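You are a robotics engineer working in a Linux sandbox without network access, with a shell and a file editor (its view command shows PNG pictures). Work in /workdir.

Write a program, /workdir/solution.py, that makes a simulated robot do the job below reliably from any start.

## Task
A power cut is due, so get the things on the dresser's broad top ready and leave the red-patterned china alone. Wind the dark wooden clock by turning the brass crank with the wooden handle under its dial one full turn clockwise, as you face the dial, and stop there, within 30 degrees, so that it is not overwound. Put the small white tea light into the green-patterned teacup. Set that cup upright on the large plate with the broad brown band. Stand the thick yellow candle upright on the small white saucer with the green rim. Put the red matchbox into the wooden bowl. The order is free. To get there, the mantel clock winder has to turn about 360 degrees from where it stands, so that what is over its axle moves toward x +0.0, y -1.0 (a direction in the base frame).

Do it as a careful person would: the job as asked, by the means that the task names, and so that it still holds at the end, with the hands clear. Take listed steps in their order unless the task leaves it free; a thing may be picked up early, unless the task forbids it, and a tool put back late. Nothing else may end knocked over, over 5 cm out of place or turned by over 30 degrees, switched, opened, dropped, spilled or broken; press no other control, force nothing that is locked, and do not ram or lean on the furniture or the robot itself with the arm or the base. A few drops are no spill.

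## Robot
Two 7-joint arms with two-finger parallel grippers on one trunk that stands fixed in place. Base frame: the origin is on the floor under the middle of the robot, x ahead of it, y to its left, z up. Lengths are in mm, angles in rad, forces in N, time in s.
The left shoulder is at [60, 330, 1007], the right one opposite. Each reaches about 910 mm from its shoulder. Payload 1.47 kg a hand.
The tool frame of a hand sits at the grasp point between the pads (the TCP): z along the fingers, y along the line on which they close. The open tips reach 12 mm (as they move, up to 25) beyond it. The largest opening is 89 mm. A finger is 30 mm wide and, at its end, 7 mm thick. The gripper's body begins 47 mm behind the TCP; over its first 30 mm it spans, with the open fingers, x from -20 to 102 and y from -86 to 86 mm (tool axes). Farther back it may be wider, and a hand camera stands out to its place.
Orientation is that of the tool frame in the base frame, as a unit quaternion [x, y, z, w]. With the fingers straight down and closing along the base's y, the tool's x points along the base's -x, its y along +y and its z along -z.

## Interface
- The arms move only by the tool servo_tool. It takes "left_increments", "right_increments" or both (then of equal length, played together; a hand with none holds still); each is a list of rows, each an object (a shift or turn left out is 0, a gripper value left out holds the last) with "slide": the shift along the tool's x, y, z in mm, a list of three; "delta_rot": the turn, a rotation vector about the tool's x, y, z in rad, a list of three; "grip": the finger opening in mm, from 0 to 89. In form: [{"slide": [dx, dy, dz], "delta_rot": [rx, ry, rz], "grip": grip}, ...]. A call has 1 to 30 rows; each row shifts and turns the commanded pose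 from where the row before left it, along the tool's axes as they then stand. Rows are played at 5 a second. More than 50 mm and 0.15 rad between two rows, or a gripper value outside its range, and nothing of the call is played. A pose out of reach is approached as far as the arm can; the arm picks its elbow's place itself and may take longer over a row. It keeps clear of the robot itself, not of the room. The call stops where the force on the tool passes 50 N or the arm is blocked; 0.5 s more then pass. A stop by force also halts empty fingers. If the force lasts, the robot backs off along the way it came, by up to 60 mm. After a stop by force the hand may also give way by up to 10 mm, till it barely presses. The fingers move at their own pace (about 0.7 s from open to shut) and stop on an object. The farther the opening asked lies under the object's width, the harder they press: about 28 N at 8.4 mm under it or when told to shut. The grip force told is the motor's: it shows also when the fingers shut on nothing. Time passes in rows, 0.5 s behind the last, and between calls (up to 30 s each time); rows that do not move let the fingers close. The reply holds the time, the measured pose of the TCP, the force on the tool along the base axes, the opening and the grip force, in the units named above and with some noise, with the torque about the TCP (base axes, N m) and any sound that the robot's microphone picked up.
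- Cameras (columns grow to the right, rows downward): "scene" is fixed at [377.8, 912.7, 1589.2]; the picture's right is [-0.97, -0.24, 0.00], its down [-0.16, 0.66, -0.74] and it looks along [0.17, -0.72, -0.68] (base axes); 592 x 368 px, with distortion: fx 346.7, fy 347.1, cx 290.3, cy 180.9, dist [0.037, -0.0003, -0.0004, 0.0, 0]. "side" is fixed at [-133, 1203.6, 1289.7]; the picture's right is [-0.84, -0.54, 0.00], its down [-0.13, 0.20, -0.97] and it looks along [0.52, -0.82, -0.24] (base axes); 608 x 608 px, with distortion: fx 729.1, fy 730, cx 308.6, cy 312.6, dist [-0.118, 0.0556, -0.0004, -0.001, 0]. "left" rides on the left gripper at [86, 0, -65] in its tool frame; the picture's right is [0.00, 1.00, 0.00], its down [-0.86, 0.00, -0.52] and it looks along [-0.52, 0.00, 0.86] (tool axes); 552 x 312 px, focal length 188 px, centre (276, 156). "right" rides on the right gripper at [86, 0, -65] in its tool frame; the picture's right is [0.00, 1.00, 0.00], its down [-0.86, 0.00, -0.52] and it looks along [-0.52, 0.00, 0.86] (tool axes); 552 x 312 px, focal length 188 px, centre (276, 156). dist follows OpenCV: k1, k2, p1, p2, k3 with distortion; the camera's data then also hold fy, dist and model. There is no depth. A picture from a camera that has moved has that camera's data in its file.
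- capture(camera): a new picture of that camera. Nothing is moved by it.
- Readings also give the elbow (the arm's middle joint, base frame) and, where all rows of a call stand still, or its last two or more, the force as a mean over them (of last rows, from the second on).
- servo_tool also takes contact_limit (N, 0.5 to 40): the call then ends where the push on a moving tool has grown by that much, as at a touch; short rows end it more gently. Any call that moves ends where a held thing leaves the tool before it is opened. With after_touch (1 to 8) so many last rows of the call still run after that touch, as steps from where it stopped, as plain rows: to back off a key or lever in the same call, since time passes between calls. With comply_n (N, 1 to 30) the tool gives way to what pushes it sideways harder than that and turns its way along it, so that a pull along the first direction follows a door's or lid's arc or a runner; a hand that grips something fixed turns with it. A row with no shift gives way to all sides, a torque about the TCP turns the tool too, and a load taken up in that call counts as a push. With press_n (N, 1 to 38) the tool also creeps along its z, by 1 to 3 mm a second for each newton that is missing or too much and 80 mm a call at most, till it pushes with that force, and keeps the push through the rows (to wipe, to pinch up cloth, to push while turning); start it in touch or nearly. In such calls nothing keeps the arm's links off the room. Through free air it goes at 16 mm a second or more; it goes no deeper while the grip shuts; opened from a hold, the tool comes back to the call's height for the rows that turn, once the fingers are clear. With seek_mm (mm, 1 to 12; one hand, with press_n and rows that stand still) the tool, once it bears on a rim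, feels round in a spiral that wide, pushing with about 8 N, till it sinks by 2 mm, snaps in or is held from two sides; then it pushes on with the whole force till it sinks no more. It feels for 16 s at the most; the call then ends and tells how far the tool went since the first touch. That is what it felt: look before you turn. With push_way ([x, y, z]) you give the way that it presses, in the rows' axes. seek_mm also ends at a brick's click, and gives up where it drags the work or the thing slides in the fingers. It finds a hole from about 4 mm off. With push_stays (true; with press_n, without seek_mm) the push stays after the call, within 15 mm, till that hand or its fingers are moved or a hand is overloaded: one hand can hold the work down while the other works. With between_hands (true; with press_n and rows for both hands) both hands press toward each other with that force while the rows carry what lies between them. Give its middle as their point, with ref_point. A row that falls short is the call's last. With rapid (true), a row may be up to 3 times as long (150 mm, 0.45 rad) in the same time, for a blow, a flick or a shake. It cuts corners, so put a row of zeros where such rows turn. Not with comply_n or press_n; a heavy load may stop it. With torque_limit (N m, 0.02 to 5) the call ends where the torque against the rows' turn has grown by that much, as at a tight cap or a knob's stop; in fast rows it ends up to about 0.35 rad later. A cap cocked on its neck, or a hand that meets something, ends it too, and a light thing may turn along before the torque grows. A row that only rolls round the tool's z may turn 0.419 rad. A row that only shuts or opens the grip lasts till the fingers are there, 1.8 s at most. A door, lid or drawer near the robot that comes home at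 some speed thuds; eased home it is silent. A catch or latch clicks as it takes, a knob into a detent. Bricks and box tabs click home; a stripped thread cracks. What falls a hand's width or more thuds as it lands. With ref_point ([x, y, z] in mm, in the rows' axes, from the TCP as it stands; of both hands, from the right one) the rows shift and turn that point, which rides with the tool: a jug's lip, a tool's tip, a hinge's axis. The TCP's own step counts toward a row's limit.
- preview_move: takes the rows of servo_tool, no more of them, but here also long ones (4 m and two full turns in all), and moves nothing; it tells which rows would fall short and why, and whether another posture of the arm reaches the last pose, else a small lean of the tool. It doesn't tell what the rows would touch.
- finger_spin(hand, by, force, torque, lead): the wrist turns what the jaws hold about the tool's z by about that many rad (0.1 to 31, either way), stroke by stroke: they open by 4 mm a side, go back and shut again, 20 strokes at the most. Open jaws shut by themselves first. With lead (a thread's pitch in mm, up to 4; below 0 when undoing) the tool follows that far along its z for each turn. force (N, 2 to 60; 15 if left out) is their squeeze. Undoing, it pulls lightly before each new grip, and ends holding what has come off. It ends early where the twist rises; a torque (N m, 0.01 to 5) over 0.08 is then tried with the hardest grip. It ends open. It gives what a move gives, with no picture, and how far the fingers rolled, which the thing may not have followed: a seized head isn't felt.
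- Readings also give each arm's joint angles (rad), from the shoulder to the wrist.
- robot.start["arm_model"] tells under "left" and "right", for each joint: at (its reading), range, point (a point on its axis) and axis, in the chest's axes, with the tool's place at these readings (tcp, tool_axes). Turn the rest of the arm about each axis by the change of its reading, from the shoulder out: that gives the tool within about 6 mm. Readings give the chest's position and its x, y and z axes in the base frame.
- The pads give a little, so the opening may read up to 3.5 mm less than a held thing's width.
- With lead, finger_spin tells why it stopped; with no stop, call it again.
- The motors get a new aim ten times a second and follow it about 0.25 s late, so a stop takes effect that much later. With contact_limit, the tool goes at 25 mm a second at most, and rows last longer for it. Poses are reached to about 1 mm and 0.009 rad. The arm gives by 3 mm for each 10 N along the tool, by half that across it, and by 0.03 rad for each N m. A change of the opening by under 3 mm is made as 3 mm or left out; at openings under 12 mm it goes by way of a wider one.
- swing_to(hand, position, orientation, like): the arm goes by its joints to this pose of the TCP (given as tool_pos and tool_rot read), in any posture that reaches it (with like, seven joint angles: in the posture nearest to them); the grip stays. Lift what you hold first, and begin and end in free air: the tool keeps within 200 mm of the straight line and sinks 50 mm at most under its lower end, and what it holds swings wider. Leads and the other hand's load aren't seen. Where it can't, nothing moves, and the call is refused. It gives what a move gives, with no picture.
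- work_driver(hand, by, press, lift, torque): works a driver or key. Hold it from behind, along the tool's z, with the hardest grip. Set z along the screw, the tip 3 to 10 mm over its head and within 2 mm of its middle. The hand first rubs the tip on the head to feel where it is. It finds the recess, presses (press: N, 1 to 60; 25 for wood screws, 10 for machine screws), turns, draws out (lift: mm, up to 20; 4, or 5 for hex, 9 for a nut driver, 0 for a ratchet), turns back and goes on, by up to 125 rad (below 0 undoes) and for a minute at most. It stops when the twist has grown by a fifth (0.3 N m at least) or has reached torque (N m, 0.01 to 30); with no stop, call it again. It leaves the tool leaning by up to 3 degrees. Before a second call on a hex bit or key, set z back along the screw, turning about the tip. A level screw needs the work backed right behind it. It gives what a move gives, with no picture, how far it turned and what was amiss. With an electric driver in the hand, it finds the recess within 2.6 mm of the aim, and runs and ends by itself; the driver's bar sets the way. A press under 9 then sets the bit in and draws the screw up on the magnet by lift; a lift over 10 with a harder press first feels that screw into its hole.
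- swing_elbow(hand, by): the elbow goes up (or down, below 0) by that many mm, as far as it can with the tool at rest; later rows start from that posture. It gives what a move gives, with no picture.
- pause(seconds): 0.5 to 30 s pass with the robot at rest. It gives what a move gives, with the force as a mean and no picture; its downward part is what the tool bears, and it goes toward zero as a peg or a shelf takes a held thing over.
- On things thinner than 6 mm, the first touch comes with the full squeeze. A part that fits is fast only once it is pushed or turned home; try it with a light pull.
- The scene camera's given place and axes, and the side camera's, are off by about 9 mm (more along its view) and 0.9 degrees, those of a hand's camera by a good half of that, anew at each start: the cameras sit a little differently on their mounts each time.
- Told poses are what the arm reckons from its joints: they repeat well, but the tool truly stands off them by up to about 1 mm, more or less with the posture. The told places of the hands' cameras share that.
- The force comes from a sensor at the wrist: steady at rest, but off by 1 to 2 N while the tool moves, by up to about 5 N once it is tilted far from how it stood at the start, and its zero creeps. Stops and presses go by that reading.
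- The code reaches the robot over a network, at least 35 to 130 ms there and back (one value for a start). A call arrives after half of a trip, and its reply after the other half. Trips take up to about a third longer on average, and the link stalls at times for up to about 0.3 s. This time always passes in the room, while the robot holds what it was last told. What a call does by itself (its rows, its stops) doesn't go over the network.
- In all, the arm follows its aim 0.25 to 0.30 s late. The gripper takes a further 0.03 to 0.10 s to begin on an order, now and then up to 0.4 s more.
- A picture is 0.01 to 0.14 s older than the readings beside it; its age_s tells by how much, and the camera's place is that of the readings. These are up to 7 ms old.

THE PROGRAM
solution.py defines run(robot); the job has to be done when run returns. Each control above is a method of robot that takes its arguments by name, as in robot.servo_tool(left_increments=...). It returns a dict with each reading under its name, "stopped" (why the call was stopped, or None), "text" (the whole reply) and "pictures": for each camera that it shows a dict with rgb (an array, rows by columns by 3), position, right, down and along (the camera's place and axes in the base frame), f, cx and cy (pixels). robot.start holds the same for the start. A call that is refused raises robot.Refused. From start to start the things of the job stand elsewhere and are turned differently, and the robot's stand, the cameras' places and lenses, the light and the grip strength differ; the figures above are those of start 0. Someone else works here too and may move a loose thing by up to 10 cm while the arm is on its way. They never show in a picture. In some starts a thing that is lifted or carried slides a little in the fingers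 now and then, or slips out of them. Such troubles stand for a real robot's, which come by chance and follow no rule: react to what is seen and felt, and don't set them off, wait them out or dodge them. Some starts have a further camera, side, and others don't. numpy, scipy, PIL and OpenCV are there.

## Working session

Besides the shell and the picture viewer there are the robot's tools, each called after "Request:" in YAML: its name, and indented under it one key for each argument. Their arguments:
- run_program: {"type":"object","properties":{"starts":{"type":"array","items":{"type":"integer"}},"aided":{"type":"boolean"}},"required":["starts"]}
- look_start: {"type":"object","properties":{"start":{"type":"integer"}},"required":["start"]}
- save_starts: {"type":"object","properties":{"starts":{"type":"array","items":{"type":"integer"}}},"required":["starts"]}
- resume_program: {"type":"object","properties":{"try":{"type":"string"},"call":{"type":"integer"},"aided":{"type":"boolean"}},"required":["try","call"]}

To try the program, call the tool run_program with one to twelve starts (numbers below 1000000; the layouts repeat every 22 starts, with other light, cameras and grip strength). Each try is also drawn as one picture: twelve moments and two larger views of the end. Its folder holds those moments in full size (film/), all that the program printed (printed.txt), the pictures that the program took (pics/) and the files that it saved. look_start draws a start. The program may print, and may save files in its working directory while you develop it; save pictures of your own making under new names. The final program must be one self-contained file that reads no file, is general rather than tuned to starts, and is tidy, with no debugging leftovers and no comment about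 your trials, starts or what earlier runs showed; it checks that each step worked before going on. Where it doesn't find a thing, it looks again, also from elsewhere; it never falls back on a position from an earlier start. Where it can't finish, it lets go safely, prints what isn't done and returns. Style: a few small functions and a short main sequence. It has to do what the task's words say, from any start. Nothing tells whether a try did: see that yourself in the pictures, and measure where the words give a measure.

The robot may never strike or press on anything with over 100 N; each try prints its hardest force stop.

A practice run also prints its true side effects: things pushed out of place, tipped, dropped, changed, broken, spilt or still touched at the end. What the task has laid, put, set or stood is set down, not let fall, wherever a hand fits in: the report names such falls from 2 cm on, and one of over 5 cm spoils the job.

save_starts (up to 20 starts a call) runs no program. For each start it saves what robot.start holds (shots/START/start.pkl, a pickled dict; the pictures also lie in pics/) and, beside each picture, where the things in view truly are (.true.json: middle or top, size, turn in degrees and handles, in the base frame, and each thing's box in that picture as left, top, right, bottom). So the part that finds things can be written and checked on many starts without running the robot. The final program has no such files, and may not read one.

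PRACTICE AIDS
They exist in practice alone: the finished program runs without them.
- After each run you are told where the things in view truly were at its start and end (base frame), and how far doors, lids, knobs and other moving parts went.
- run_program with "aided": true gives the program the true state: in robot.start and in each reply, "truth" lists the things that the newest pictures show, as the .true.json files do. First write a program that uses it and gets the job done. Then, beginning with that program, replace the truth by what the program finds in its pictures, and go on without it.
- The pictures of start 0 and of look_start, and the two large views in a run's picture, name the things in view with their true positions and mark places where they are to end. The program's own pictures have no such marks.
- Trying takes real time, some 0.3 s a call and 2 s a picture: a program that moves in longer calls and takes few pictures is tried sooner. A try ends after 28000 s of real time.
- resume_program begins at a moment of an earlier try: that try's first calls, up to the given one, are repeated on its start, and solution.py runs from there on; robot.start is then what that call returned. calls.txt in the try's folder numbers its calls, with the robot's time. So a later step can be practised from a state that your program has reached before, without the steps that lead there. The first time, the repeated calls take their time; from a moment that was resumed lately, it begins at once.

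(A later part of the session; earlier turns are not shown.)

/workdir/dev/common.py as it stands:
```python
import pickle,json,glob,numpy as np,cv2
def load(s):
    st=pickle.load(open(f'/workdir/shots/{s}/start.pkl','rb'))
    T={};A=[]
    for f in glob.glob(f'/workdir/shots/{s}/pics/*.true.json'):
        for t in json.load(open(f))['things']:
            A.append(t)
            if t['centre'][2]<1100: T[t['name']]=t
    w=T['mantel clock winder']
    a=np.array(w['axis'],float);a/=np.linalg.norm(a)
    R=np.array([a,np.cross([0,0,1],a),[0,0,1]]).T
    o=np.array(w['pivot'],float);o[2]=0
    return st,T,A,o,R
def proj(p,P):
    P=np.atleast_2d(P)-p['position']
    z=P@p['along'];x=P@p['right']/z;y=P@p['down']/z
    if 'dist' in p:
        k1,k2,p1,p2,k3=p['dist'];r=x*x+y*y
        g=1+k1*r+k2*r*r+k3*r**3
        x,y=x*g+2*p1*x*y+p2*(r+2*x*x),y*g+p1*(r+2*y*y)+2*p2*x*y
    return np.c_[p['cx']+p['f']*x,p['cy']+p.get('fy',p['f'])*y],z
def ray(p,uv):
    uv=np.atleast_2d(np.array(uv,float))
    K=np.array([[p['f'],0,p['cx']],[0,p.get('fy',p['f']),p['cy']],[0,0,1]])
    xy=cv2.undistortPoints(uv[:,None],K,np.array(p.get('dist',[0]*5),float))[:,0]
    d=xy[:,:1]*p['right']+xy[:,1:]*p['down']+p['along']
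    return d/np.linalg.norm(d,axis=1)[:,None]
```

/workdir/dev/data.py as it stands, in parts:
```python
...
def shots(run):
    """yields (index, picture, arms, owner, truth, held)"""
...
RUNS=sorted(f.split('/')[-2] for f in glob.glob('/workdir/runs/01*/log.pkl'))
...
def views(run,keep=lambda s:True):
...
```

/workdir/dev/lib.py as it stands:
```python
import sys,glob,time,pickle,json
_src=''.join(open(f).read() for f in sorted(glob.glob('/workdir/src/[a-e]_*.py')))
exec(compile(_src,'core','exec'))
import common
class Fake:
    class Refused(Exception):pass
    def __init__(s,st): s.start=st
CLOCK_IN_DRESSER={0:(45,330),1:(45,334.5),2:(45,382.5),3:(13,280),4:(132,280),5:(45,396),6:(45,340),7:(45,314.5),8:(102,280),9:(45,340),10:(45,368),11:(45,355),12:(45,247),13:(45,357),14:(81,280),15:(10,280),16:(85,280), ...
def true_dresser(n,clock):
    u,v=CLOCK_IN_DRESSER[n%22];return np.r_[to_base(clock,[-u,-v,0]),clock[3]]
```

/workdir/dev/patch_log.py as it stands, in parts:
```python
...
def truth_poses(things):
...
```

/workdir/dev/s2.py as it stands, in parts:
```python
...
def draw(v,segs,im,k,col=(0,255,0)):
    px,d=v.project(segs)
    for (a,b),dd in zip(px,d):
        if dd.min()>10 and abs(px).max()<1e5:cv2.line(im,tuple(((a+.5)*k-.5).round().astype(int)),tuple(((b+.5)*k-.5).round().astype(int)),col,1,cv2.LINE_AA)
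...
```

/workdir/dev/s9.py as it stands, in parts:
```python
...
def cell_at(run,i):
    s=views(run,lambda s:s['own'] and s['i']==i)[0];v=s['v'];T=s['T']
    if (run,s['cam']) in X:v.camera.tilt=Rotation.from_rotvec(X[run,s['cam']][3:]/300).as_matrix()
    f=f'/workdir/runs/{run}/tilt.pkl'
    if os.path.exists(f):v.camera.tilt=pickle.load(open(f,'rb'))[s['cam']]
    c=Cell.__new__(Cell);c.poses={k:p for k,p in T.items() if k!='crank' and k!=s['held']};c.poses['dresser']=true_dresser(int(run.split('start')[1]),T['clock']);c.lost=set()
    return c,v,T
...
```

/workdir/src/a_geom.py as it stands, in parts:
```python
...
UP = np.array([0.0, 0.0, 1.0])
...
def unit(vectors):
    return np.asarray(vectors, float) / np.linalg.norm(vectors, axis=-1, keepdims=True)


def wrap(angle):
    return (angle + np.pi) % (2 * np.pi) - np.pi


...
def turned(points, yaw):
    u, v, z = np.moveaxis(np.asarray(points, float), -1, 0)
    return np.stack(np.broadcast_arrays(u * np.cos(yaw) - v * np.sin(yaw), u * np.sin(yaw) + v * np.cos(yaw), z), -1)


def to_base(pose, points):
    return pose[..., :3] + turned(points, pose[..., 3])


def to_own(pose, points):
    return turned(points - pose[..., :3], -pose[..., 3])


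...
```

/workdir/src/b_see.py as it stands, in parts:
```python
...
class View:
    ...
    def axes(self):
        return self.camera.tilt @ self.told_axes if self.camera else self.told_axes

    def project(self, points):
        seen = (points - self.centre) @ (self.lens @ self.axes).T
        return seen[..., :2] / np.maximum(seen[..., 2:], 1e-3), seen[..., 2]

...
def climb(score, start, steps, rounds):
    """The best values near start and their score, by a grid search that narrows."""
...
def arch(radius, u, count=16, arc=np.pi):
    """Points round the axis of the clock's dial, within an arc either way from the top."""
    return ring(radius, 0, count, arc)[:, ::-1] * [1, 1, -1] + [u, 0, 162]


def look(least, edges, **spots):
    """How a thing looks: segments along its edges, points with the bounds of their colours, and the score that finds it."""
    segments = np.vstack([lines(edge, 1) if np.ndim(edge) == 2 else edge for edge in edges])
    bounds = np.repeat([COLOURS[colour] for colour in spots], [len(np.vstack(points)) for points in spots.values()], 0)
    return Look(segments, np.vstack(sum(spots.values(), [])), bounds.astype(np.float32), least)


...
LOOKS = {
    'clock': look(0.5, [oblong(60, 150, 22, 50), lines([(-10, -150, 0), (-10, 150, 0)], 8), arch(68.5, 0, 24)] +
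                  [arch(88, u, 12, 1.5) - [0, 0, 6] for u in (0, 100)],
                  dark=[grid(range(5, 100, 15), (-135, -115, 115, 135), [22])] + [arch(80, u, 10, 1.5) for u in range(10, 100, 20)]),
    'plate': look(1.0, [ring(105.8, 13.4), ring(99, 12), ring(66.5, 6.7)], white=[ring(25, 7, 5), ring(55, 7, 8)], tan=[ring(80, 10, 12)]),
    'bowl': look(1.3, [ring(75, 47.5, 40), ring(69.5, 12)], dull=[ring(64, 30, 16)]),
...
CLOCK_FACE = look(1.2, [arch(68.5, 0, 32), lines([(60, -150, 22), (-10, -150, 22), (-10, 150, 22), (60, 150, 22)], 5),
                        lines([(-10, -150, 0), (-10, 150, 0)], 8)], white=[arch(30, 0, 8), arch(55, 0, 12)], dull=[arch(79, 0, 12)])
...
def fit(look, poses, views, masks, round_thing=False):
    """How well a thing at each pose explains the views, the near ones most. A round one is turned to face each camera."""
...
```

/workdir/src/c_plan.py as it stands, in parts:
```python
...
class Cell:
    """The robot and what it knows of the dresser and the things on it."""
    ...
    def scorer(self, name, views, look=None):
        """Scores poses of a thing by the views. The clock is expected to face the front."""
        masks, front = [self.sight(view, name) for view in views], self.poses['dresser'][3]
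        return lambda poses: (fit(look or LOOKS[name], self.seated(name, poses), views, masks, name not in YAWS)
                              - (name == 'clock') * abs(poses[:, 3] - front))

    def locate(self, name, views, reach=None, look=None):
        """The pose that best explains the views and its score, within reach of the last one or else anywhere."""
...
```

```bash
cd /workdir; head -70 runs/012_start28/printed.txt
```

```text
   plan 18 tea light left 10 38.0 2.0 
   find 31 cup 1 120 True err [18.0, 2.0, 0.0] score 1.49
tea light: the cup is not where it was
   find 33 cup 1 120 True err [29.0, 1.0, 0.0] score 1.37
tea light: the cup is not where it was
   find 35 cup 1 120 True err [27.0, 2.0, 0.0] score 1.4
tea light: the tea light did not come down as planned
   plan 46 tea light left 5 38.0 1.5 
   stop 56 swing_to None stopped (left hand): the held thing left the tool; the commanded pose is now the measured one
tea light: the left arm was stopped: stopped (left hand): the held thing left the tool; the commanded pose is now the measured one
tea light: slipped out of the fingers
   find 60 tea light 1 None False err [-40.0, 239.0, -9.0] score 1.29
   find 63 tea light 1 None False err [-3.0, 131.0, -9.0] score 1.36
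   find 65 tea light 1 None False err [-61.0, -146.0, -9.0] score 1.3
   find 67 tea light 1 None False err [10.0, -41.0, -9.0] score 1.28
   find 69 tea light 1 None False err [36.0, 237.0, -9.0] score 1.31
   find 71 tea light 1 None False err [87.0, 102.0, -9.0] score 1.31
   find 73 tea light 1 None False err [175.0, 72.0, -9.0] score 1.27
   find 78 tea light 1 None False err [81.0, -400.0, -9.0] score 1.26
   find 83 tea light 1 None False err [-34.0, 179.0, -9.0] score 1.21
   find 87 tea light 1 None False err [-79.0, 186.0, -9.0] score 1.3
   find 89 tea light 1 None False err [81.0, -367.0, -9.0] score 1.2
   find 92 tea light 1 None True err [9.0, 50.0, -9.0] score 1.39
   plan 92 tea light left 15 38.0 3.6 
   find 96 tea light 1 120 False err [-80.0, 108.0, -9.0] score 1.19
tea light: the tea light is not in sight
   find 101 tea light 1 None False err [153.0, 280.0, -9.0] score 1.31
   find 103 tea light 1 None False err [-0.0, 130.0, -9.0] score 1.36
   find 105 tea light 1 None False err [-65.0, -148.0, -9.0] score 1.29
   find 107 tea light 1 None False err [-42.0, -44.0, -9.0] score 1.26
   find 109 tea light 1 None True err [-68.0, -119.0, -9.0] score 1.39
   plan 109 tea light left 0 38.0 1.3 
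   find 113 tea light 1 120 False err [41.0, -134.0, -5.0] score 1.22
tea light: the tea light is not in sight
   find 118 tea light 1 None False err [-41.0, 231.0, -9.0] score 1.3
   find 121 tea light 1 None False err [-2.0, 133.0, -9.0] score 1.31
   find 123 tea light 1 None True err [-66.0, -147.0, -9.0] score 1.44
   plan 123 tea light left 0 38.0 1.4 
   find 126 tea light 1 120 False err [-52.0, -114.0, -9.0] score 1.25
tea light: the tea light is not in sight
   find 131 tea light 1 None False err [119.0, 272.0, -9.0] score 1.37
   find 134 tea light 1 None False err [-1.0, 131.0, -9.0] score 1.29
   find 136 tea light 1 None False err [-65.0, -148.0, -9.0] score 1.36
   find 138 tea light 1 None False err [174.0, 64.0, -9.0] score 1.27
   find 144 tea light 1 None False err [70.0, -399.0, -9.0] score 1.24
   find 150 tea light 1 None True err [84.0, 101.0, -9.0] score 1.39
   plan 150 tea light left 10 38.0 2.2 
   find 154 tea light 1 120 False err [37.0, 37.0, -9.0] score 1.17
tea light: the tea light is not in sight
   swing off [ 0.05  0.   -0.07 -0.   -0.08 -0.    0.07]
   find 159 tea light 1 None True err [13.0, -46.0, -9.0] score 1.45
tea light: out of reach
tea light: out of reach
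   plan 159 matchbox left 45 60 2.8 
   plan 178 cup left 15 75.0 0.4 
cup: the cup is not where it was
   plan 182 cup left 15 75.0 0.3 
   stop 191 swing_to None stopped (left hand): the held thing left the tool; the commanded pose is now the measured one
cup: the left arm was stopped: stopped (left hand): the held thing left the tool; the commanded pose is now the measured one
cup: slipped out of the fingers
   plan 195 candle left 40 60.0 0.9 
   crank 0 0
   crank 208 206
   crank 347 347
   find 251 tea light 3 25 False err [-39.0, 129.0, -5.0] score 1.27
   find 251 tea light 3 None False err [-13.0, 24.0, -5.0] score 1.29
   find 253 tea light 1 None False err [-28.0, 27.0, -5.0] score 1.35
   find 256 tea light 1 None False err [-65.0, 61.0, -9.0] score 1.22
   find 258 tea light 1 None False err [-12.0, 34.0, -5.0] score 1.31
   find 260 tea light 1 None False err [-11.0, 383.0, -9.0] score 1.29
```

View /workdir/runs/012_start28/film.png

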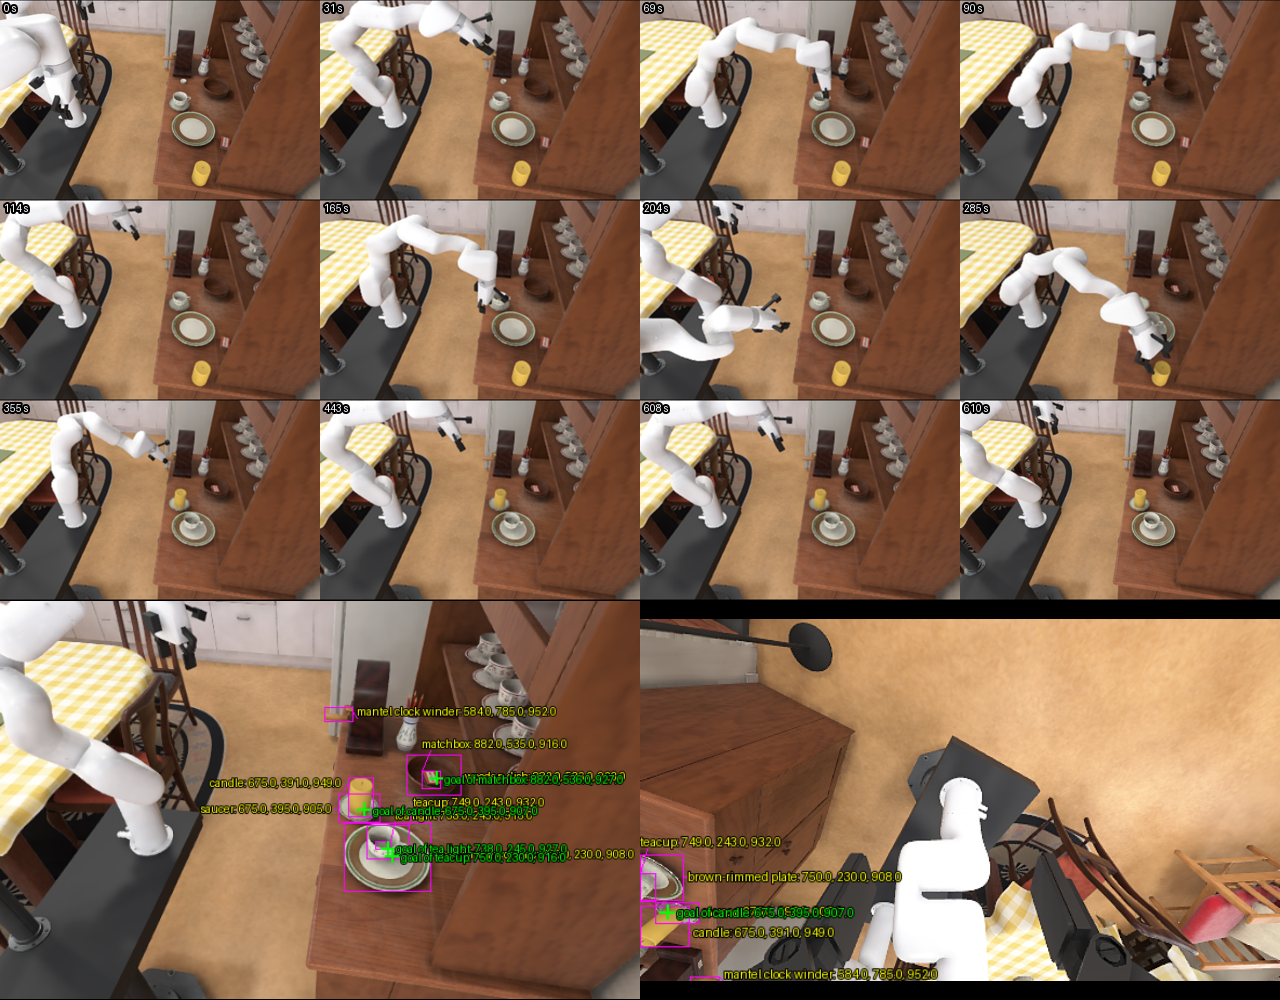

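```bash
cd /workdir; cat dev/show.py dev/s9.py dev/data.py; python dev/show.py runs/012_start28 18 58 2>&1 | cut -c1-200
```

```text
import pickle,sys,numpy as np
np.set_printoptions(suppress=True,linewidth=200)
st,log=pickle.load(open(f'/workdir/runs/{sys.argv[1]}/log.pkl','rb'))
a,b=int(sys.argv[2]),int(sys.argv[3])
for i,(n,k,r) in list(enumerate(log,1))[a-1:b]:
    if n=='capture': print(i,'cap',k['camera']);continue
    h=k.get('hand') or ('left' if 'left_increments' in k else 'right')
    if n=='swing_to': d='swing '+str(np.round(k['like'],2))
    else:
        rows=k[h+'_increments'];d='grip %.0f'%rows[0]['grip'] if 'grip' in rows[0] else 'slide %s n%d cl%s'%(np.sum([x['slide'] for x in rows],0).round(),len(rows),k.get('contact_limit'))
    print(i,h[0],d,'->',np.round(r[h+'_tool_pos']),np.round(r[h+'_joint angles'],2),r[h+'_grip_width'],np.round(r[h+'_ft_force']),(r['stopped'] or '')[:40])
from s2 import *
import sys
def cell_at(run,i):
    s=views(run,lambda s:s['own'] and s['i']==i)[0];v=s['v'];T=s['T']
    if (run,s['cam']) in X:v.camera.tilt=Rotation.from_rotvec(X[run,s['cam']][3:]/300).as_matrix()
    f=f'/workdir/runs/{run}/tilt.pkl'
    if os.path.exists(f):v.camera.tilt=pickle.load(open(f,'rb'))[s['cam']]
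    c=Cell.__new__(Cell);c.poses={k:p for k,p in T.items() if k!='crank' and k!=s['held']};c.poses['dresser']=true_dresser(int(run.split('start')[1]),T['clock']);c.lost=set()
    return c,v,T
def show(cases,cols=3,gain=.7):
  out=[]
  for run,i,n in cases:
    c,v,T=cell_at(run,i);lk={'face':CLOCK_FACE,'handle':CUP_HANDLE}.get(n) or LOOKS[n];n={'face':'clock','handle':'cup'}.get(n,n)
    m=c.sight(v,n);p=T[n].copy();print(run,i,n,c.scorer(n,[v],lk)(p[None]).round(2),climb(c.scorer(n,[v],lk),p,(1,1,0,0),3)[1].round(2))
    if n not in YAWS and lk is not CUP_HANDLE:p[3]=np.arctan2(*(p[:2]-v.centre[:2])[::-1])
    im=(255*(v.rgb/255)**gain*(.6+.4*m[...,None])).astype(np.uint8);sg=to_base(p,lk[0]);a=v.match(sg[:,None],sg[:,:1],np.array([[[-9]*3,[9]*3]]),1+0*m)[0]-.98
    for g,aa in zip(sg,a):draw(v,np.array([[g[0]*.7+g[1]*.3,g[0]*.3+g[1]*.7]]),im,1,(0,255,0) if aa>.3 else (255,0,0) if aa<-.1 else (0,100,255))
    sp=to_base(p,lk[1]);col=sample(v.colour,v.project(sp)[0][None])[0];b=lk[2];l=np.minimum(col-b[:,0],b[:,1]-col).min(1)
    for q,ll in zip(v.project(sp)[0],l):
        if abs(q).max()<1e4:cv2.circle(im,tuple(q.round().astype(int)),1,(0,255,0) if ll>0 else (255,0,0),-1)
    out.append(im)
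  while len(out)%cols:out.append(out[0]*0)
  cv2.imwrite('/tmp/a.png',np.vstack([np.hstack(out[i:i+cols]) for i in range(0,len(out),cols)])[...,::-1])
if __name__=='__main__':
    A=[a.split(',') for a in sys.argv[1:]];show([(f'{a[0]}_start{a[1]}',int(a[2]),a[3]) for a in A])
from lib import *
import lib,copy
np.set_printoptions(suppress=True,linewidth=200)
_p=open('/workdir/dev/patch_aided.py').read();exec(_p[:_p.index('class Rec')])
def shots(run):
    """yields (index, picture, arms, owner, truth, held)"""
    st,log=pickle.load(open(f'/workdir/runs/{run}/log.pkl','rb'))
    rob=Fake(st);arms=[Arm(rob,'left'),Arm(rob,'right')];T=truth_poses(st.get('truth') or []);force={'left':0,'right':0};out=[]
    def add(i,cam,p):
        A=[copy.copy(a) for a in arms];own={'left':A[0],'right':A[1]}.get(cam);held=None
        if own and force[cam]>8 and own.opening>20 and T:
            held=min(('tea light','matchbox','cup','candle'),key=lambda n:np.linalg.norm(T[n][:3]+[0,0,JOBS[n].height]-own.pos)+(30 if abs(JOBS[n].width-own.opening)>6 and n!='matchbox' else 0))
        out.append(dict(i=i,cam=cam,pic=p,arms=A,own=own,T=dict(T),held=held))
    for cam,p in st['pictures'].items(): add(0,cam,p)
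    for i,(n,k,r) in enumerate(log,1):
        T.update(truth_poses(r.get('truth') or []))
        if n=='capture': add(i,k['camera'],r['pictures'][k['camera']])
        else:
            for a in arms:a.read(r);force[a.side]=r[a.side+'_finger_force']
    first={}
    for s in out:
        for k,v in s['T'].items(): first.setdefault(k,v)
    for s in out: s['T']={**first,**s['T']}
    return out
RUNS=sorted(f.split('/')[-2] for f in glob.glob('/workdir/runs/01*/log.pkl'))
import os
class FixedCam:
    def __init__(s,arm,off,woods):s.arm=arm;s.offset=off;s.tilt=np.eye(3);s.woods=list(woods)
    def learn(s,*a):pass
def views(run,keep=lambda s:True):
    S=shots(run);cams={};f=f'/workdir/dev/cache/{run}.pkl';offs=pickle.load(open(f,'rb')) if os.path.exists(f) else None
    for j,s in enumerate(S):
        a=s['own'];cam=None
        if a and s['held']:
            n=s['held'];a.cargo=Cargo(n,0,(to_base(s['T'][n],outline(n))-a.pos)@a.rot,0,0,0)
        if offs is None:
            if a:
                if s['cam'] not in cams:cams[s['cam']]=Camera(a,s['pic'])
                cams[s['cam']].arm=a
            s['v']=View(s['pic'],s['arms'],cams.get(s['cam']))
            s['off']=(cams[s['cam']].offset,list(cams[s['cam']].woods)) if a else None
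        elif keep(s): s['v']=View(s['pic'],s['arms'],FixedCam(a,*offs[j]) if a else None)
    if offs is None:
        # survey views use the estimate as it stands after the survey
        end=[j for j,s in enumerate(S) if s['i']>0][3]
        offs=[next((t['off'] for t in S[:max(j,end)+1][::-1] if t['cam']==s['cam'])) for j,s in enumerate(S)]
        pickle.dump(offs,open(f,'wb'));return views(run,keep)
    return [s for s in S if 'v' in s]
Traceback (most recent call last):
  File "/workdir/dev/show.py", line 3, in <module>
    st,log=pickle.load(open(f'/workdir/runs/{sys.argv[1]}/log.pkl','rb'))
                       ~~~~^^^^^^^^^^^^^^^^^^^^^^^^^^^^^^^^^^^^^^^^^^^^^
FileNotFoundError: [Errno 2] No such file or directory: '/workdir/runs/runs/012_start28/log.pkl'
```

```bash
cd /workdir/dev; sed -i 's/,np.round(r\[h+._joint angles.\],2)//; s/d=.swing .+str(np.round(k\[.like.\],2))/d="swing"/' show.py; python show.py 012_start28 18 58 2>&1 | cut -c1-200;  python show.py 012_start28 182 194; python s9.py 012,28,31,cup 012,28,33,cup 012,28,35,cup 012,31,79,cup 012,30,111,face 012,31,113,face
```

```text
18 cap left
19 l grip 64 -> [ 422.  784. 1057.] 63.9 [-0.  0. -0.] 
20 l swing -> [ 618.  600. 1209.] 63.9 [-1. -0.  0.] 
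21 l swing -> [ 649.  562. 1069.] 63.9 [-1.  0.  0.] 
22 l swing -> [681. 582. 999.] 63.9 [ 0.  0. -0.] 
23 cap left
24 l slide [ 4. -1. 36.] n7 cl4 -> [686. 590. 964.] 63.9 [0. 0. 0.] 
25 cap left
26 l slide [ 0.  0. 35.] n7 cl4 -> [690. 595. 931.] 63.9 [ 0.  0. -0.] 
27 l grip 26 -> [691. 595. 931.] 35.7 [0. 0. 0.] 
28 l slide [  4.   0. -24.] n4 clNone -> [691. 594. 955.] 35.1 [ 0.  0. -0.] 
29 l swing -> [ 654.  575. 1012.] 35.1 [ 0.  0. -0.] 
30 l swing -> [ 672.  392. 1011.] 35.1 [ 0.  0. -0.] 
31 cap left
32 l swing -> [ 689.  396. 1010.] 35.1 [ 0.  0. -0.] 
33 cap left
34 l swing -> [ 699.  395. 1011.] 35.1 [-0.  0.  0.] 
35 cap left
36 l slide [-2. -2. -0.] n1 clNone -> [ 697.  396. 1011.] 35.1 [-0.  0. -0.] 
37 l slide [-7. -0. 39.] n14 cl3 -> [698. 396. 993.] 35.1 [-0.  0.  1.] stopped in row 9 (left hand): the force 
38 l slide [  3.  -0. -18.] n1 clNone -> [ 697.  396. 1010.] 35.1 [ 0.  0. -0.] 
39 l swing -> [ 692.  439. 1012.] 35.1 [0. 0. 0.] 
40 l swing -> [ 663.  517. 1002.] 35.1 [-0.  0. -0.] 
41 l swing -> [703. 547. 955.] 35.1 [ 0.  0. -0.] 
42 l slide [ 1. -1.  1.] n1 clNone -> [703. 549. 952.] 35.1 [ 0.  0. -0.] 
43 l slide [-6.  0. 32.] n11 cl3 -> [702. 549. 933.] 35.1 [0. 0. 0.] stopped in row 9 (left hand): the force 
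44 l grip 42 -> [702. 549. 933.] 42.9 [ 0.  0. -0.] 
45 l slide [ -0.   0. -70.] n6 clNone -> [ 692.  541. 1002.] 42.9 [ 0. -0. -1.] 
46 cap left
47 l swing -> [ 700.  545. 1000.] 42.9 [ 0. -0. -0.] 
48 l grip 64 -> [ 700.  545. 1000.] 63.6 [ 0.  0. -0.] 
49 cap left
50 l slide [-0.  0. 35.] n7 cl4 -> [703. 546. 965.] 63.6 [-0.  0. -0.] 
51 cap left
52 l slide [ 1. -1. 36.] n7 cl4 -> [706. 549. 930.] 63.6 [ 0. -0.  0.] 
53 l grip 26 -> [706. 549. 930.] 35.7 [0. 0. 0.] 
54 l slide [  2.   0. -24.] n4 clNone -> [706. 549. 954.] 35.7 [ 0.  0. -0.] 
55 l swing -> [ 691.  546. 1011.] 35.7 [-0.  1. -1.] 
56 l swing -> [ 699.  396. 1012.] 26.4 [ 0.  0. -1.] stopped (left hand): the held thing left
57 l swing -> [ 662.  362. 1057.] 26.4 [-0. -0.  0.] 
58 l swing -> [ 545.  399. 1055.] 26.4 [ 0. -0. -0.] 
182 l slide [ 0. -0.  0.] n1 clNone -> [ 684.  396. 1021.] 88.8 [ 0. -0. -0.] 
183 l swing -> [ 659.  394. 1022.] 88.8 [ 0. -0. -0.] 
184 cap left
185 l slide [-0.  0. 35.] n7 cl4 -> [667. 394. 989.] 88.8 [ 0. -0. -0.] 
186 cap left
187 l slide [ 0.  0. 36.] n7 cl4 -> [677. 394. 954.] 88.8 [ 0. -0.  0.] 
188 l grip 63 -> [677. 393. 954.] 76.8 [ 0. -0.  1.] 
189 l slide [  6.   0. -23.] n4 clNone -> [676. 393. 978.] 76.8 [ 0. -0. -2.] 
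190 l swing -> [683. 363. 986.] 76.8 [-0.  0. -2.] 
191 l swing -> [749. 230. 986.] 62.7 [ 0. -0. -0.] stopped (left hand): the held thing left
192 l swing -> [ 706.  274. 1047.] 62.7 [ 0. -0. -0.] 
193 l swing -> [ 593.  232. 1054.] 62.7 [ 0.  0. -0.] 
194 l grip 89 -> [ 593.  232. 1054.] 88.8 [ 0. -0. -0.] 
012_start28 31 cup [1.41] 1.43
012_start28 33 cup [1.23] 1.29
012_start28 35 cup [1.07] 1.28
012_start31 79 cup [1.4] 1.42
012_start30 111 clock [1.46] 1.55
012_start31 113 clock [1.48] 1.56
```

View /tmp/a.png

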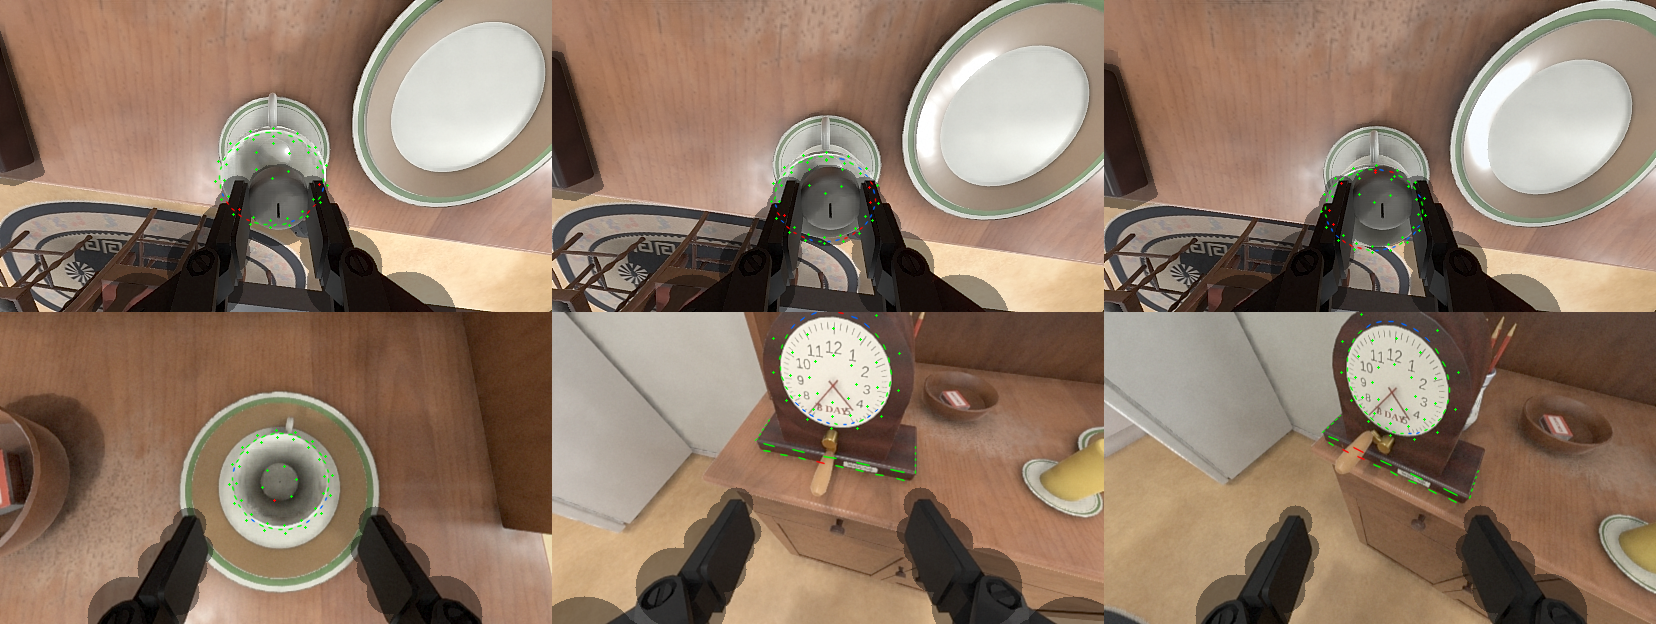

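```bash
cd /workdir/dev; python show.py 012_start30 35 58 2>&1 | cut -c1-150; echo; python show.py 012_start36 40 52 | cut -c1-150; cat > moved.py <<'E'
from data import *
for run in sys.argv[1:] or RUNS:
    st,log=pickle.load(open(f'/workdir/runs/{run}/log.pkl','rb'))
    T=truth_poses(st.get('truth') or []);grips=[]
    for i,(n,k,r) in enumerate(log,1):
        if n!='capture':
            for h in('left','right'):
                if r[h+'_finger_force']>8:grips.append((i,np.array(r[h+'_tool_pos'])))
        for name,p in truth_poses(r.get('truth') or []).items():
            if name!='crank' and name in T and np.linalg.norm((p-T[name])[:2])>2.5:
                if not any(np.linalg.norm((g-T[name][:3])[:2])<45 for j,g in grips if j>T.get(name+'i',0)-3):print(run,i,name,(p-T[name])[:3].round(),round(np.degrees(wrap(p[3]-T[name][3]))),'since',T.get(name+'i',0))
            T[name]=p;T[name+'i']=i
E
python moved.py;  python s9.py 012,30,37,matchbox 012,30,39,matchbox 012,30,45,matchbox
```

```text
35 r swing -> [ 809. -311.  975.] 28.1 [-0. -2.  2.] 
36 r grip 81 -> [ 809. -311.  975.] 80.7 [ 0. -2.  2.] 
37 cap right
38 r slide [-0. -1. 35.] n7 cl4 -> [ 823. -333.  953.] 80.7 [-0. -2.  2.] 
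39 cap right
40 r slide [-1.  1. 35.] n7 cl4 -> [ 835. -357.  929.] 80.7 [-0. -1.  2.] 
41 r grip 25 -> [ 835. -354.  931.] 45.5 [-1.  1.  4.] 
42 r grip 81 -> [ 835. -357.  929.] 81.0 [-0. -2.  2.] 
43 r slide [  1.   0. -70.] n6 clNone -> [ 809. -311.  975.] 81.0 [ 0. -2.  2.] 
44 r swing -> [ 811. -309.  975.] 81.0 [-0. -1.  2.] 
45 cap right
46 r slide [-2.  6. 33.] n8 cl4 -> [ 816. -333.  953.] 81.0 [ 0. -1.  2.] 
47 cap right
48 r slide [-1.  0. 35.] n7 cl4 -> [ 828. -356.  930.] 81.0 [-0. -1.  2.] 
49 r grip 25 -> [ 828. -353.  931.] 44.8 [-0.  2.  3.] 
50 r grip 81 -> [ 828. -356.  929.] 81.0 [-0. -1.  2.] 
51 r slide [  3.  -6. -68.] n6 clNone -> [ 811. -308.  975.] 81.0 [-0. -2.  2.] 
52 r swing -> [ 798. -311.  975.] 81.0 [-0. -2.  2.] 
53 cap right
54 r slide [-0.  1.  0.] n1 clNone -> [ 797. -313.  975.] 81.0 [-0. -1.  2.] 
55 r grip 74 -> [ 797. -313.  975.] 74.0 [-0. -1.  2.] 
56 r swing -> [ 804. -313.  970.] 74.0 [ 0. -2.  2.] 
57 cap right
58 r slide [ 1. -1. 36.] n7 cl4 -> [ 816. -339.  949.] 74.0 [-0. -1.  2.] 

40 l swing -> [ 638.  -53. 1012.] 27.6 [ 0.  0. -0.] 
41 l swing -> [ 599. -206. 1044.] 27.6 [-0.  0. -0.] 
42 l swing -> [ 373. -411. 1070.] 27.6 [-0.  0.  0.] 
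43 l swing -> [ 480. -314.  961.] 27.6 [-0.  1. -0.] 
44 l grip 84 -> [ 480. -314.  962.] 83.6 [0. 1. 0.] 
45 cap left
46 l slide [-1.  4. 34.] n7 cl4 -> [ 508. -322.  944.] 83.6 [-1.  1.  0.] 
47 cap left
48 l slide [ 0.  0. 35.] n7 cl4 -> [ 538. -328.  926.] 83.6 [-0.  0.  0.] 
49 l grip 48 -> [ 538. -327.  926.] 47.6 [-0.  0.  0.] 
50 l grip 84 -> [ 538. -327.  926.] 83.6 [-0.  0.  0.] 
51 l slide [  1.  -4. -69.] n6 clNone -> [ 481. -314.  962.] 83.6 [0. 1. 0.] 
52 l swing -> [ 472. -281. 1002.] 83.6 [0. 1. 0.] 
010_start12 71 matchbox [18. 37.  0.] 0 since 70
010_start12 72 matchbox [10. 22.  0.] 0 since 71
010_start12 73 matchbox [ 9. 19.  0.] 0 since 72
010_start16 29 tea light [ 38. -67.   0.] -12 since 28
011_start14 247 candle [ 33. -54.   0.] 5 since 246
011_start14 248 candle [ 5. -9.  0.] 0 since 247
011_start27 26 tea light [-45. -72.   0.] -5 since 25
012_start29 23 tea light [ 59. -58.   0.] 0 since 22
012_start36 48 matchbox [60. 22.  0.] -1 since 47
012_start30 37 matchbox [1.46] 1.67
012_start30 39 matchbox [1.01] 1.54
012_start30 45 matchbox [1.54] 1.68
```

View /tmp/a.png

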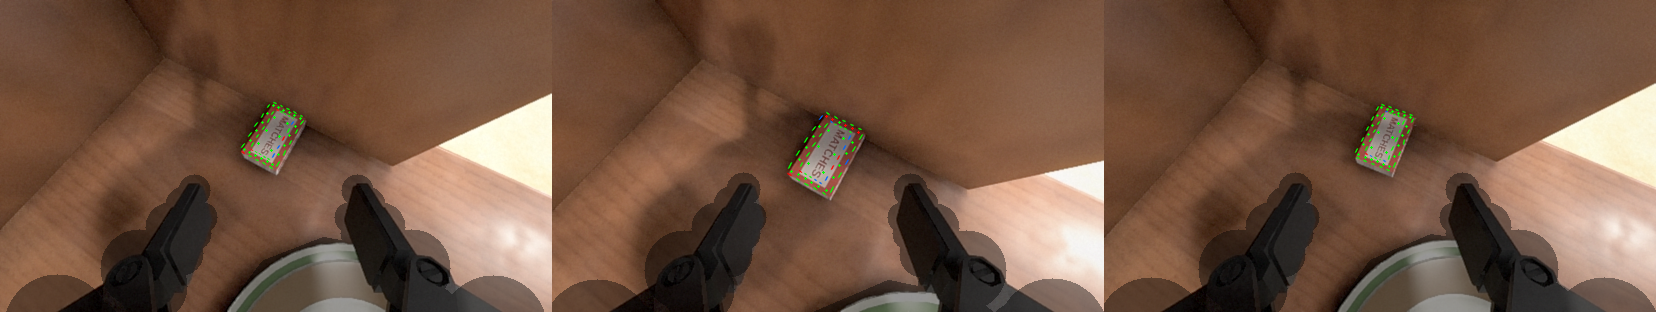

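```bash
cd /workdir/dev; ls; cat s2.py; cat s8.py; cat lib.py
```

```text
X.pkl
base0.py
build.sh
cache
cal0left.npy
common.py
data.py
f1.py
f2.py
f3.py
f4.py
f5.py
f6.py
f7.py
fing.py
kin0.py
left_a.png
lib.py
list.py
list2.py
mall.sh
meas.py
meas2.py
meas3.py
meas4.py
meas5.py
mk.py
mock.py
mont.py
moved.py
o.png
o2.png
ortho.py
ov.py
patch_aided.py
patch_log.py
red.py
right_a.png
s1.py
s10.py
s11.py
s12.py
s13.py
s14.py
s2.py
s3.py
s4.py
s5.py
s6.py
s7.py
s8.py
s9.py
scene_a.png
scene_b.png
sheet.py
show.py
side_a.png
t1.py
t2.py
t3.py
t4.py
t5.py
t6.py
t7.py
t8.py
t9.py
from data import *
X=pickle.load(open('X.pkl','rb'))
def fix(v,run,cam):
    if (run,cam) in X:
        x=X[run,cam];v.camera=None;v.told=v.told+x[:3]@v.axes;v.told_axes=Rotation.from_rotvec(x[3:]/300).as_matrix()@v.axes
def draw(v,segs,im,k,col=(0,255,0)):
    px,d=v.project(segs)
    for (a,b),dd in zip(px,d):
        if dd.min()>10 and abs(px).max()<1e5:cv2.line(im,tuple(((a+.5)*k-.5).round().astype(int)),tuple(((b+.5)*k-.5).round().astype(int)),col,1,cv2.LINE_AA)
if __name__=='__main__':
  a=np.linspace(0,2*np.pi,33);h=np.linspace(0,np.pi,17)
  segs=np.vstack([lines([(-10,-150,z),(-10,150,z),(110,150,z),(110,-150,z),(-10,-150,z)],8) for z in(0,22)]+[lines(np.c_[0*a,68.5*np.cos(a),162+68.5*np.sin(a)],1)]+
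    [lines(np.vstack([[u,90,22],np.c_[0*h+u,90*np.cos(h),155+90*np.sin(h)],[u,-90,22]]),1) for u in(0,100)])
  out=[]
  for run,k in(('010_start14',3),('010_start14',7),('010_start17',3),('010_start17',-3)):
    S=[s for s in views(run,lambda s:s['own'] and s['i']>0)];s=S[k];v=s['v'];fix(v,run,s['cam'])
    im=cv2.resize((255*(v.rgb/255)**.6).astype(np.uint8),None,fx=1.6,fy=1.6,interpolation=cv2.INTER_CUBIC);draw(v,to_base(s['T']['clock'],segs),im,1.6);out.append(im)
  cv2.imwrite('/tmp/a.png',np.vstack([np.hstack(out[:2]),np.hstack(out[2:])])[...,::-1])
from s2 import *
import sys
R={};F={}
for run in RUNS:
    for s in views(run,lambda s:s['own'] and s['i']>27):
        v=s['v'];T=s['T']
        if (run,s['cam']) in X:v.camera.tilt=Rotation.from_rotvec(X[run,s['cam']][3:]/300).as_matrix()
        for n in sys.argv[1:]:
            c=Cell.__new__(Cell);c.poses={k:p for k,p in T.items() if k!='crank' and k!=s['held']};c.poses['dresser']=true_dresser(int(run[9:]),T['clock'])
            goal=JOBS[s['held']].goal if s['held'] else None
            d=np.linalg.norm(T[n][:3]+[0,0,20]-s['own'].pos)
            if n!=s['held'] and RANDOM.uniform()<.3 and np.linalg.norm((T[n][:3]-s['own'].pos)[:2])>260:
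                c.poses[n]=np.r_[s['own'].pos[:2],900,0];p,sc=c.locate(n,[v],110);F.setdefault(n,[]).append(sc)
                if sc>LOOKS[n].least:print('  false',run,s['i'],n,round(sc,2),min((round(np.linalg.norm(q[:2]-p[:2])),k) for k,q in T.items() if k!='crank'))
                continue
            if not(n==goal and 60<d<110 or not s['held'] and n in JOBS and 45<d<130 and abs(np.cross(T[n][:3]+[0,0,30]-s['own'].pos,s['own'].rot[:,2])).max()<45):continue
            if n=='tea light' and T[n][2]>903:continue
            t=time.time();p,sc=c.locate(n,[v],110);e=p-T[n];ef=turned(e[:3],-np.arctan2(*(p[:2]-v.centre[:2])[::-1]));yaw=np.degrees(wrap(2*e[3])/2) if n in YAWS else 0;hs=0
            if n=='cup':y,hs=c.handle_yaw(p,[v]);yaw=np.degrees(wrap(y-T[n][3]))
            R.setdefault((n,bool(s['held'])),[]).append([*ef[:2],sc,hs,yaw])
            if np.linalg.norm(e[:2])>4.5 or sc<LOOKS[n].least+.05 or abs(yaw)>7:print(run,s['i'],n,s['held'],ef.round(1),round(sc,2),round(d),round(yaw),round(hs,2))
for k,r in R.items():
    r=np.array(r);print(k,len(r),'med',np.median(r,0).round(2),'mad',(1.48*np.median(abs(r-np.median(r,0)),0)).round(2),'min',r[:,2:4].min(0).round(2))
for k,r in F.items():print(k,len(r),np.sort(r)[-8:].round(2))
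import sys,glob,time,pickle,json
_src=''.join(open(f).read() for f in sorted(glob.glob('/workdir/src/[a-e]_*.py')))
exec(compile(_src,'core','exec'))
import common
class Fake:
    class Refused(Exception):pass
    def __init__(s,st): s.start=st
CLOCK_IN_DRESSER={0:(45,330),1:(45,334.5),2:(45,382.5),3:(13,280),4:(132,280),5:(45,396),6:(45,340),7:(45,314.5),8:(102,280),9:(45,340),10:(45,368),11:(45,355),12:(45,247),13:(45,357),14:(81,280),15:(10,280),16:(85,280),17:(91,280),18:(45,342),19:(45,346),20:(45,243),21:(95,280)}
def true_dresser(n,clock):
    u,v=CLOCK_IN_DRESSER[n%22];return np.r_[to_base(clock,[-u,-v,0]),clock[3]]
```

```bash
cd /workdir/dev; cat > cal.py <<'E'
from s2 import *
import os
OUT=pickle.load(open('cal.pkl','rb')) if os.path.exists('cal.pkl') else {}
for run in sys.argv[1:]:
    tl=pickle.load(open(f'/workdir/runs/{run}/tilt.pkl','rb'));S=views(run,lambda s:s['own'] and not s['held'] and 0<s['i']<260)
    for cam in('left','right'):
        G=[]
        for s in S:
            if s['cam']!=cam:continue
            v=s['v'];T=s['T'];v.camera.tilt=tl[cam]
            c=Cell.__new__(Cell);c.poses={k:p for k,p in T.items() if k!='crank'};c.poses['dresser']=true_dresser(int(run[9:]),T['clock'])
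            for n in('plate','bowl','candle','cup','matchbox','tea light','clock'):
                if n=='tea light' and T[n][2]>903:continue
                lk=LOOKS[n];mid=lk.segments[0,0,2]*UP
                if n=='clock':
                    lk=look(1,[arch(68.5,0,32)],white=[arch(30,0,8)]);mid=162*UP
                    if (turned([1,0,0],T[n][3])@unit(T[n][:3]+mid-v.centre))<.7:continue
                px,d=v.project(T[n][:3]+mid)
                if d<30 or not(25<px[0]<527 and 25<px[1]<287):continue
                if n=='clock':
                    m=v.free;f=lambda P:fit(lk,np.c_[to_base(T[n],P[:,:3]),T[n][3]+0*P[:,0]],[v],[m]);q,sc=climb(f,np.zeros(4),(0,3,3,0),5);p=to_base(T[n],q[:3])
                else:p,sc=climb(c.scorer(n,[v]),T[n],(2.5,2.5,0,0),5)
                if sc>1.4:G.append((v,T[n][:3]+mid,v.project(p[:3]+mid)[0],n))
        if len(G)<12:continue
        def res(x):
            R=Rotation.from_rotvec(x[3:]/300).as_matrix();o=[]
            for v,P,px,n in G:
                q=v.lens@(R@(v.axes@(P-v.centre)-x[:3]));o.append(q[:2]/q[2]-px)
            return np.concatenate(o+[x/60])
        r0=res(np.zeros(6));x=least_squares(res,np.zeros(6),loss='soft_l1',f_scale=.5).x;OUT[run,cam]=x
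        print(run,cam,len(G),'offs',G[-1][0].camera.offset,'tilt',np.degrees(Rotation.from_matrix(tl[cam]).as_rotvec()).round(2),'| shift',x[:3].round(1),'deg',np.degrees(x[3:]/300).round(2),'px',np.median(abs(r0)).round(2),np.median(abs(res(x))).round(2))
pickle.dump(OUT,open('cal.pkl','wb'))
E
time python cal.py $(cd ../runs; ls -d 011* 012*)
```

```text
Traceback (most recent call last):
  File "/workdir/dev/cal.py", line 5, in <module>
    tl=pickle.load(open(f'/workdir/runs/{run}/tilt.pkl','rb'));S=views(run,lambda s:s['own'] and not s['held'] and 0<s['i']<260)
                   ~~~~^^^^^^^^^^^^^^^^^^^^^^^^^^^^^^^^^^^^^^
FileNotFoundError: [Errno 2] No such file or directory: '/workdir/runs/011_start14/tilt.pkl'

real	0m0.390s
user	0m0.500s
sys	0m0.041s
```

```bash
cd /workdir/dev; time python cal.py $(cd ../runs; ls -d 012*)
```

```text
012_start28 left 164 offs [0. 2. 7.] tilt [-0.06  0.05 -0.6 ] | shift [ 0.2  1.1 -0.8] deg [-0.1   0.31  0.29] px 0.93 0.45
012_start29 left 37 offs [-2. -1. -3.] tilt [ 0.14 -0.27 -0.1 ] | shift [ 1.  -0.4 -1.2] deg [ 0.17  0.11 -0.15] px 0.59 0.4
012_start29 right 21 offs [1. 3. 1.] tilt [ 0.68 -0.22 -0.15] | shift [-0.5  0.4 -1. ] deg [-0.58 -0.05 -0.33] px 0.97 0.37
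012_start30 left 15 offs [-1.  1. -4.] tilt [ 0.53 -0.14 -0.08] | shift [2.4 0.3 2.3] deg [0.07 0.09 0.36] px 0.52 0.25
012_start30 right 46 offs [0. 7. 3.] tilt [ 0.11  0.01 -0.17] | shift [-0.7 -1.  -1.8] deg [-0.08  0.1  -0.11] px 0.95 0.48
012_start31 right 38 offs [-4. -2.  3.] tilt [ 0.12 -0.45 -0.15] | shift [ 0.7  0.2 -1.2] deg [-0.09  0.16 -0.01] px 0.6 0.5
012_start32 left 31 offs [3. 7. 4.] tilt [-0.52 -0.18 -0.15] | shift [-3.3 -4.3 -1.2] deg [ 0.59 -0.28 -0.12] px 0.35 0.31
012_start32 right 22 offs [ 1. -7. -6.] tilt [ 0.14 -0.17 -0.11] | shift [0.8 1.1 0.7] deg [ 0.09  0.2  -0.17] px 0.71 0.34
012_start36 left 46 offs [1. 2. 5.] tilt [ 0.56 -0.05 -0.12] | shift [-1.7 -1.3 -0.3] deg [ 0.23 -0.12  0.09] px 0.8 0.58
012_start36 right 28 offs [  0.  -6. -10.] tilt [ 0.53 -0.1   0.05] | shift [-0.7  2.7  0.9] deg [-0.27 -0.06  0.35] px 1.13 0.6
real	0m31.426s
user	0m30.636s
sys	0m1.656s
```

```bash
cd /workdir/dev; cat > face.py <<'E'
from s9 import *
out=[]
for run,i in (('012_start30',111),('012_start31',113),('012_start29',None)):
    if i is None:i=[s['i'] for s in shots(run)][-6]
    c,v,T=cell_at(run,i);p,sc=c.locate('clock',[v],120,CLOCK_FACE);print(run,i,to_own(T['clock'],p[:3]).round(1),np.degrees(p[3]-T['clock'][3]).round(1),sc, to_own(T['clock'],v.centre).round())
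    k=3;im=cv2.resize((255*(v.rgb/255)**.5).astype(np.uint8),None,fx=k,fy=k,interpolation=cv2.INTER_CUBIC)
    sg=lambda P:(lambda g:np.stack([g[:,0]*.7+g[:,1]*.3,g[:,0]*.3+g[:,1]*.7],1))(to_base(P,CLOCK_FACE.segments))
    draw(v,sg(T['clock']),im,k,(0,255,0));draw(v,sg(p),im,k,(0,0,255))
    x=int(np.clip(v.project(T['clock'][:3]+80*UP)[0][0]*k-300,0,552*k-600));out.append(im[:660,x:x+600])
cv2.imwrite('/tmp/a.png',np.hstack(out)[...,::-1])
E
python face.py
```

```text
012_start30 111 [-10.4  -2.9   0. ] -0.0 1.590503093960665 [-214.  -51.  291.]
012_start31 113 [-8.  -1.6  0. ] -0.0 1.5756292253599593 [-193.  -91.  296.]
012_start29 123 [0.6 1.3 0. ] -0.0 1.4442930391920235 [-200.  -44.  228.]
```

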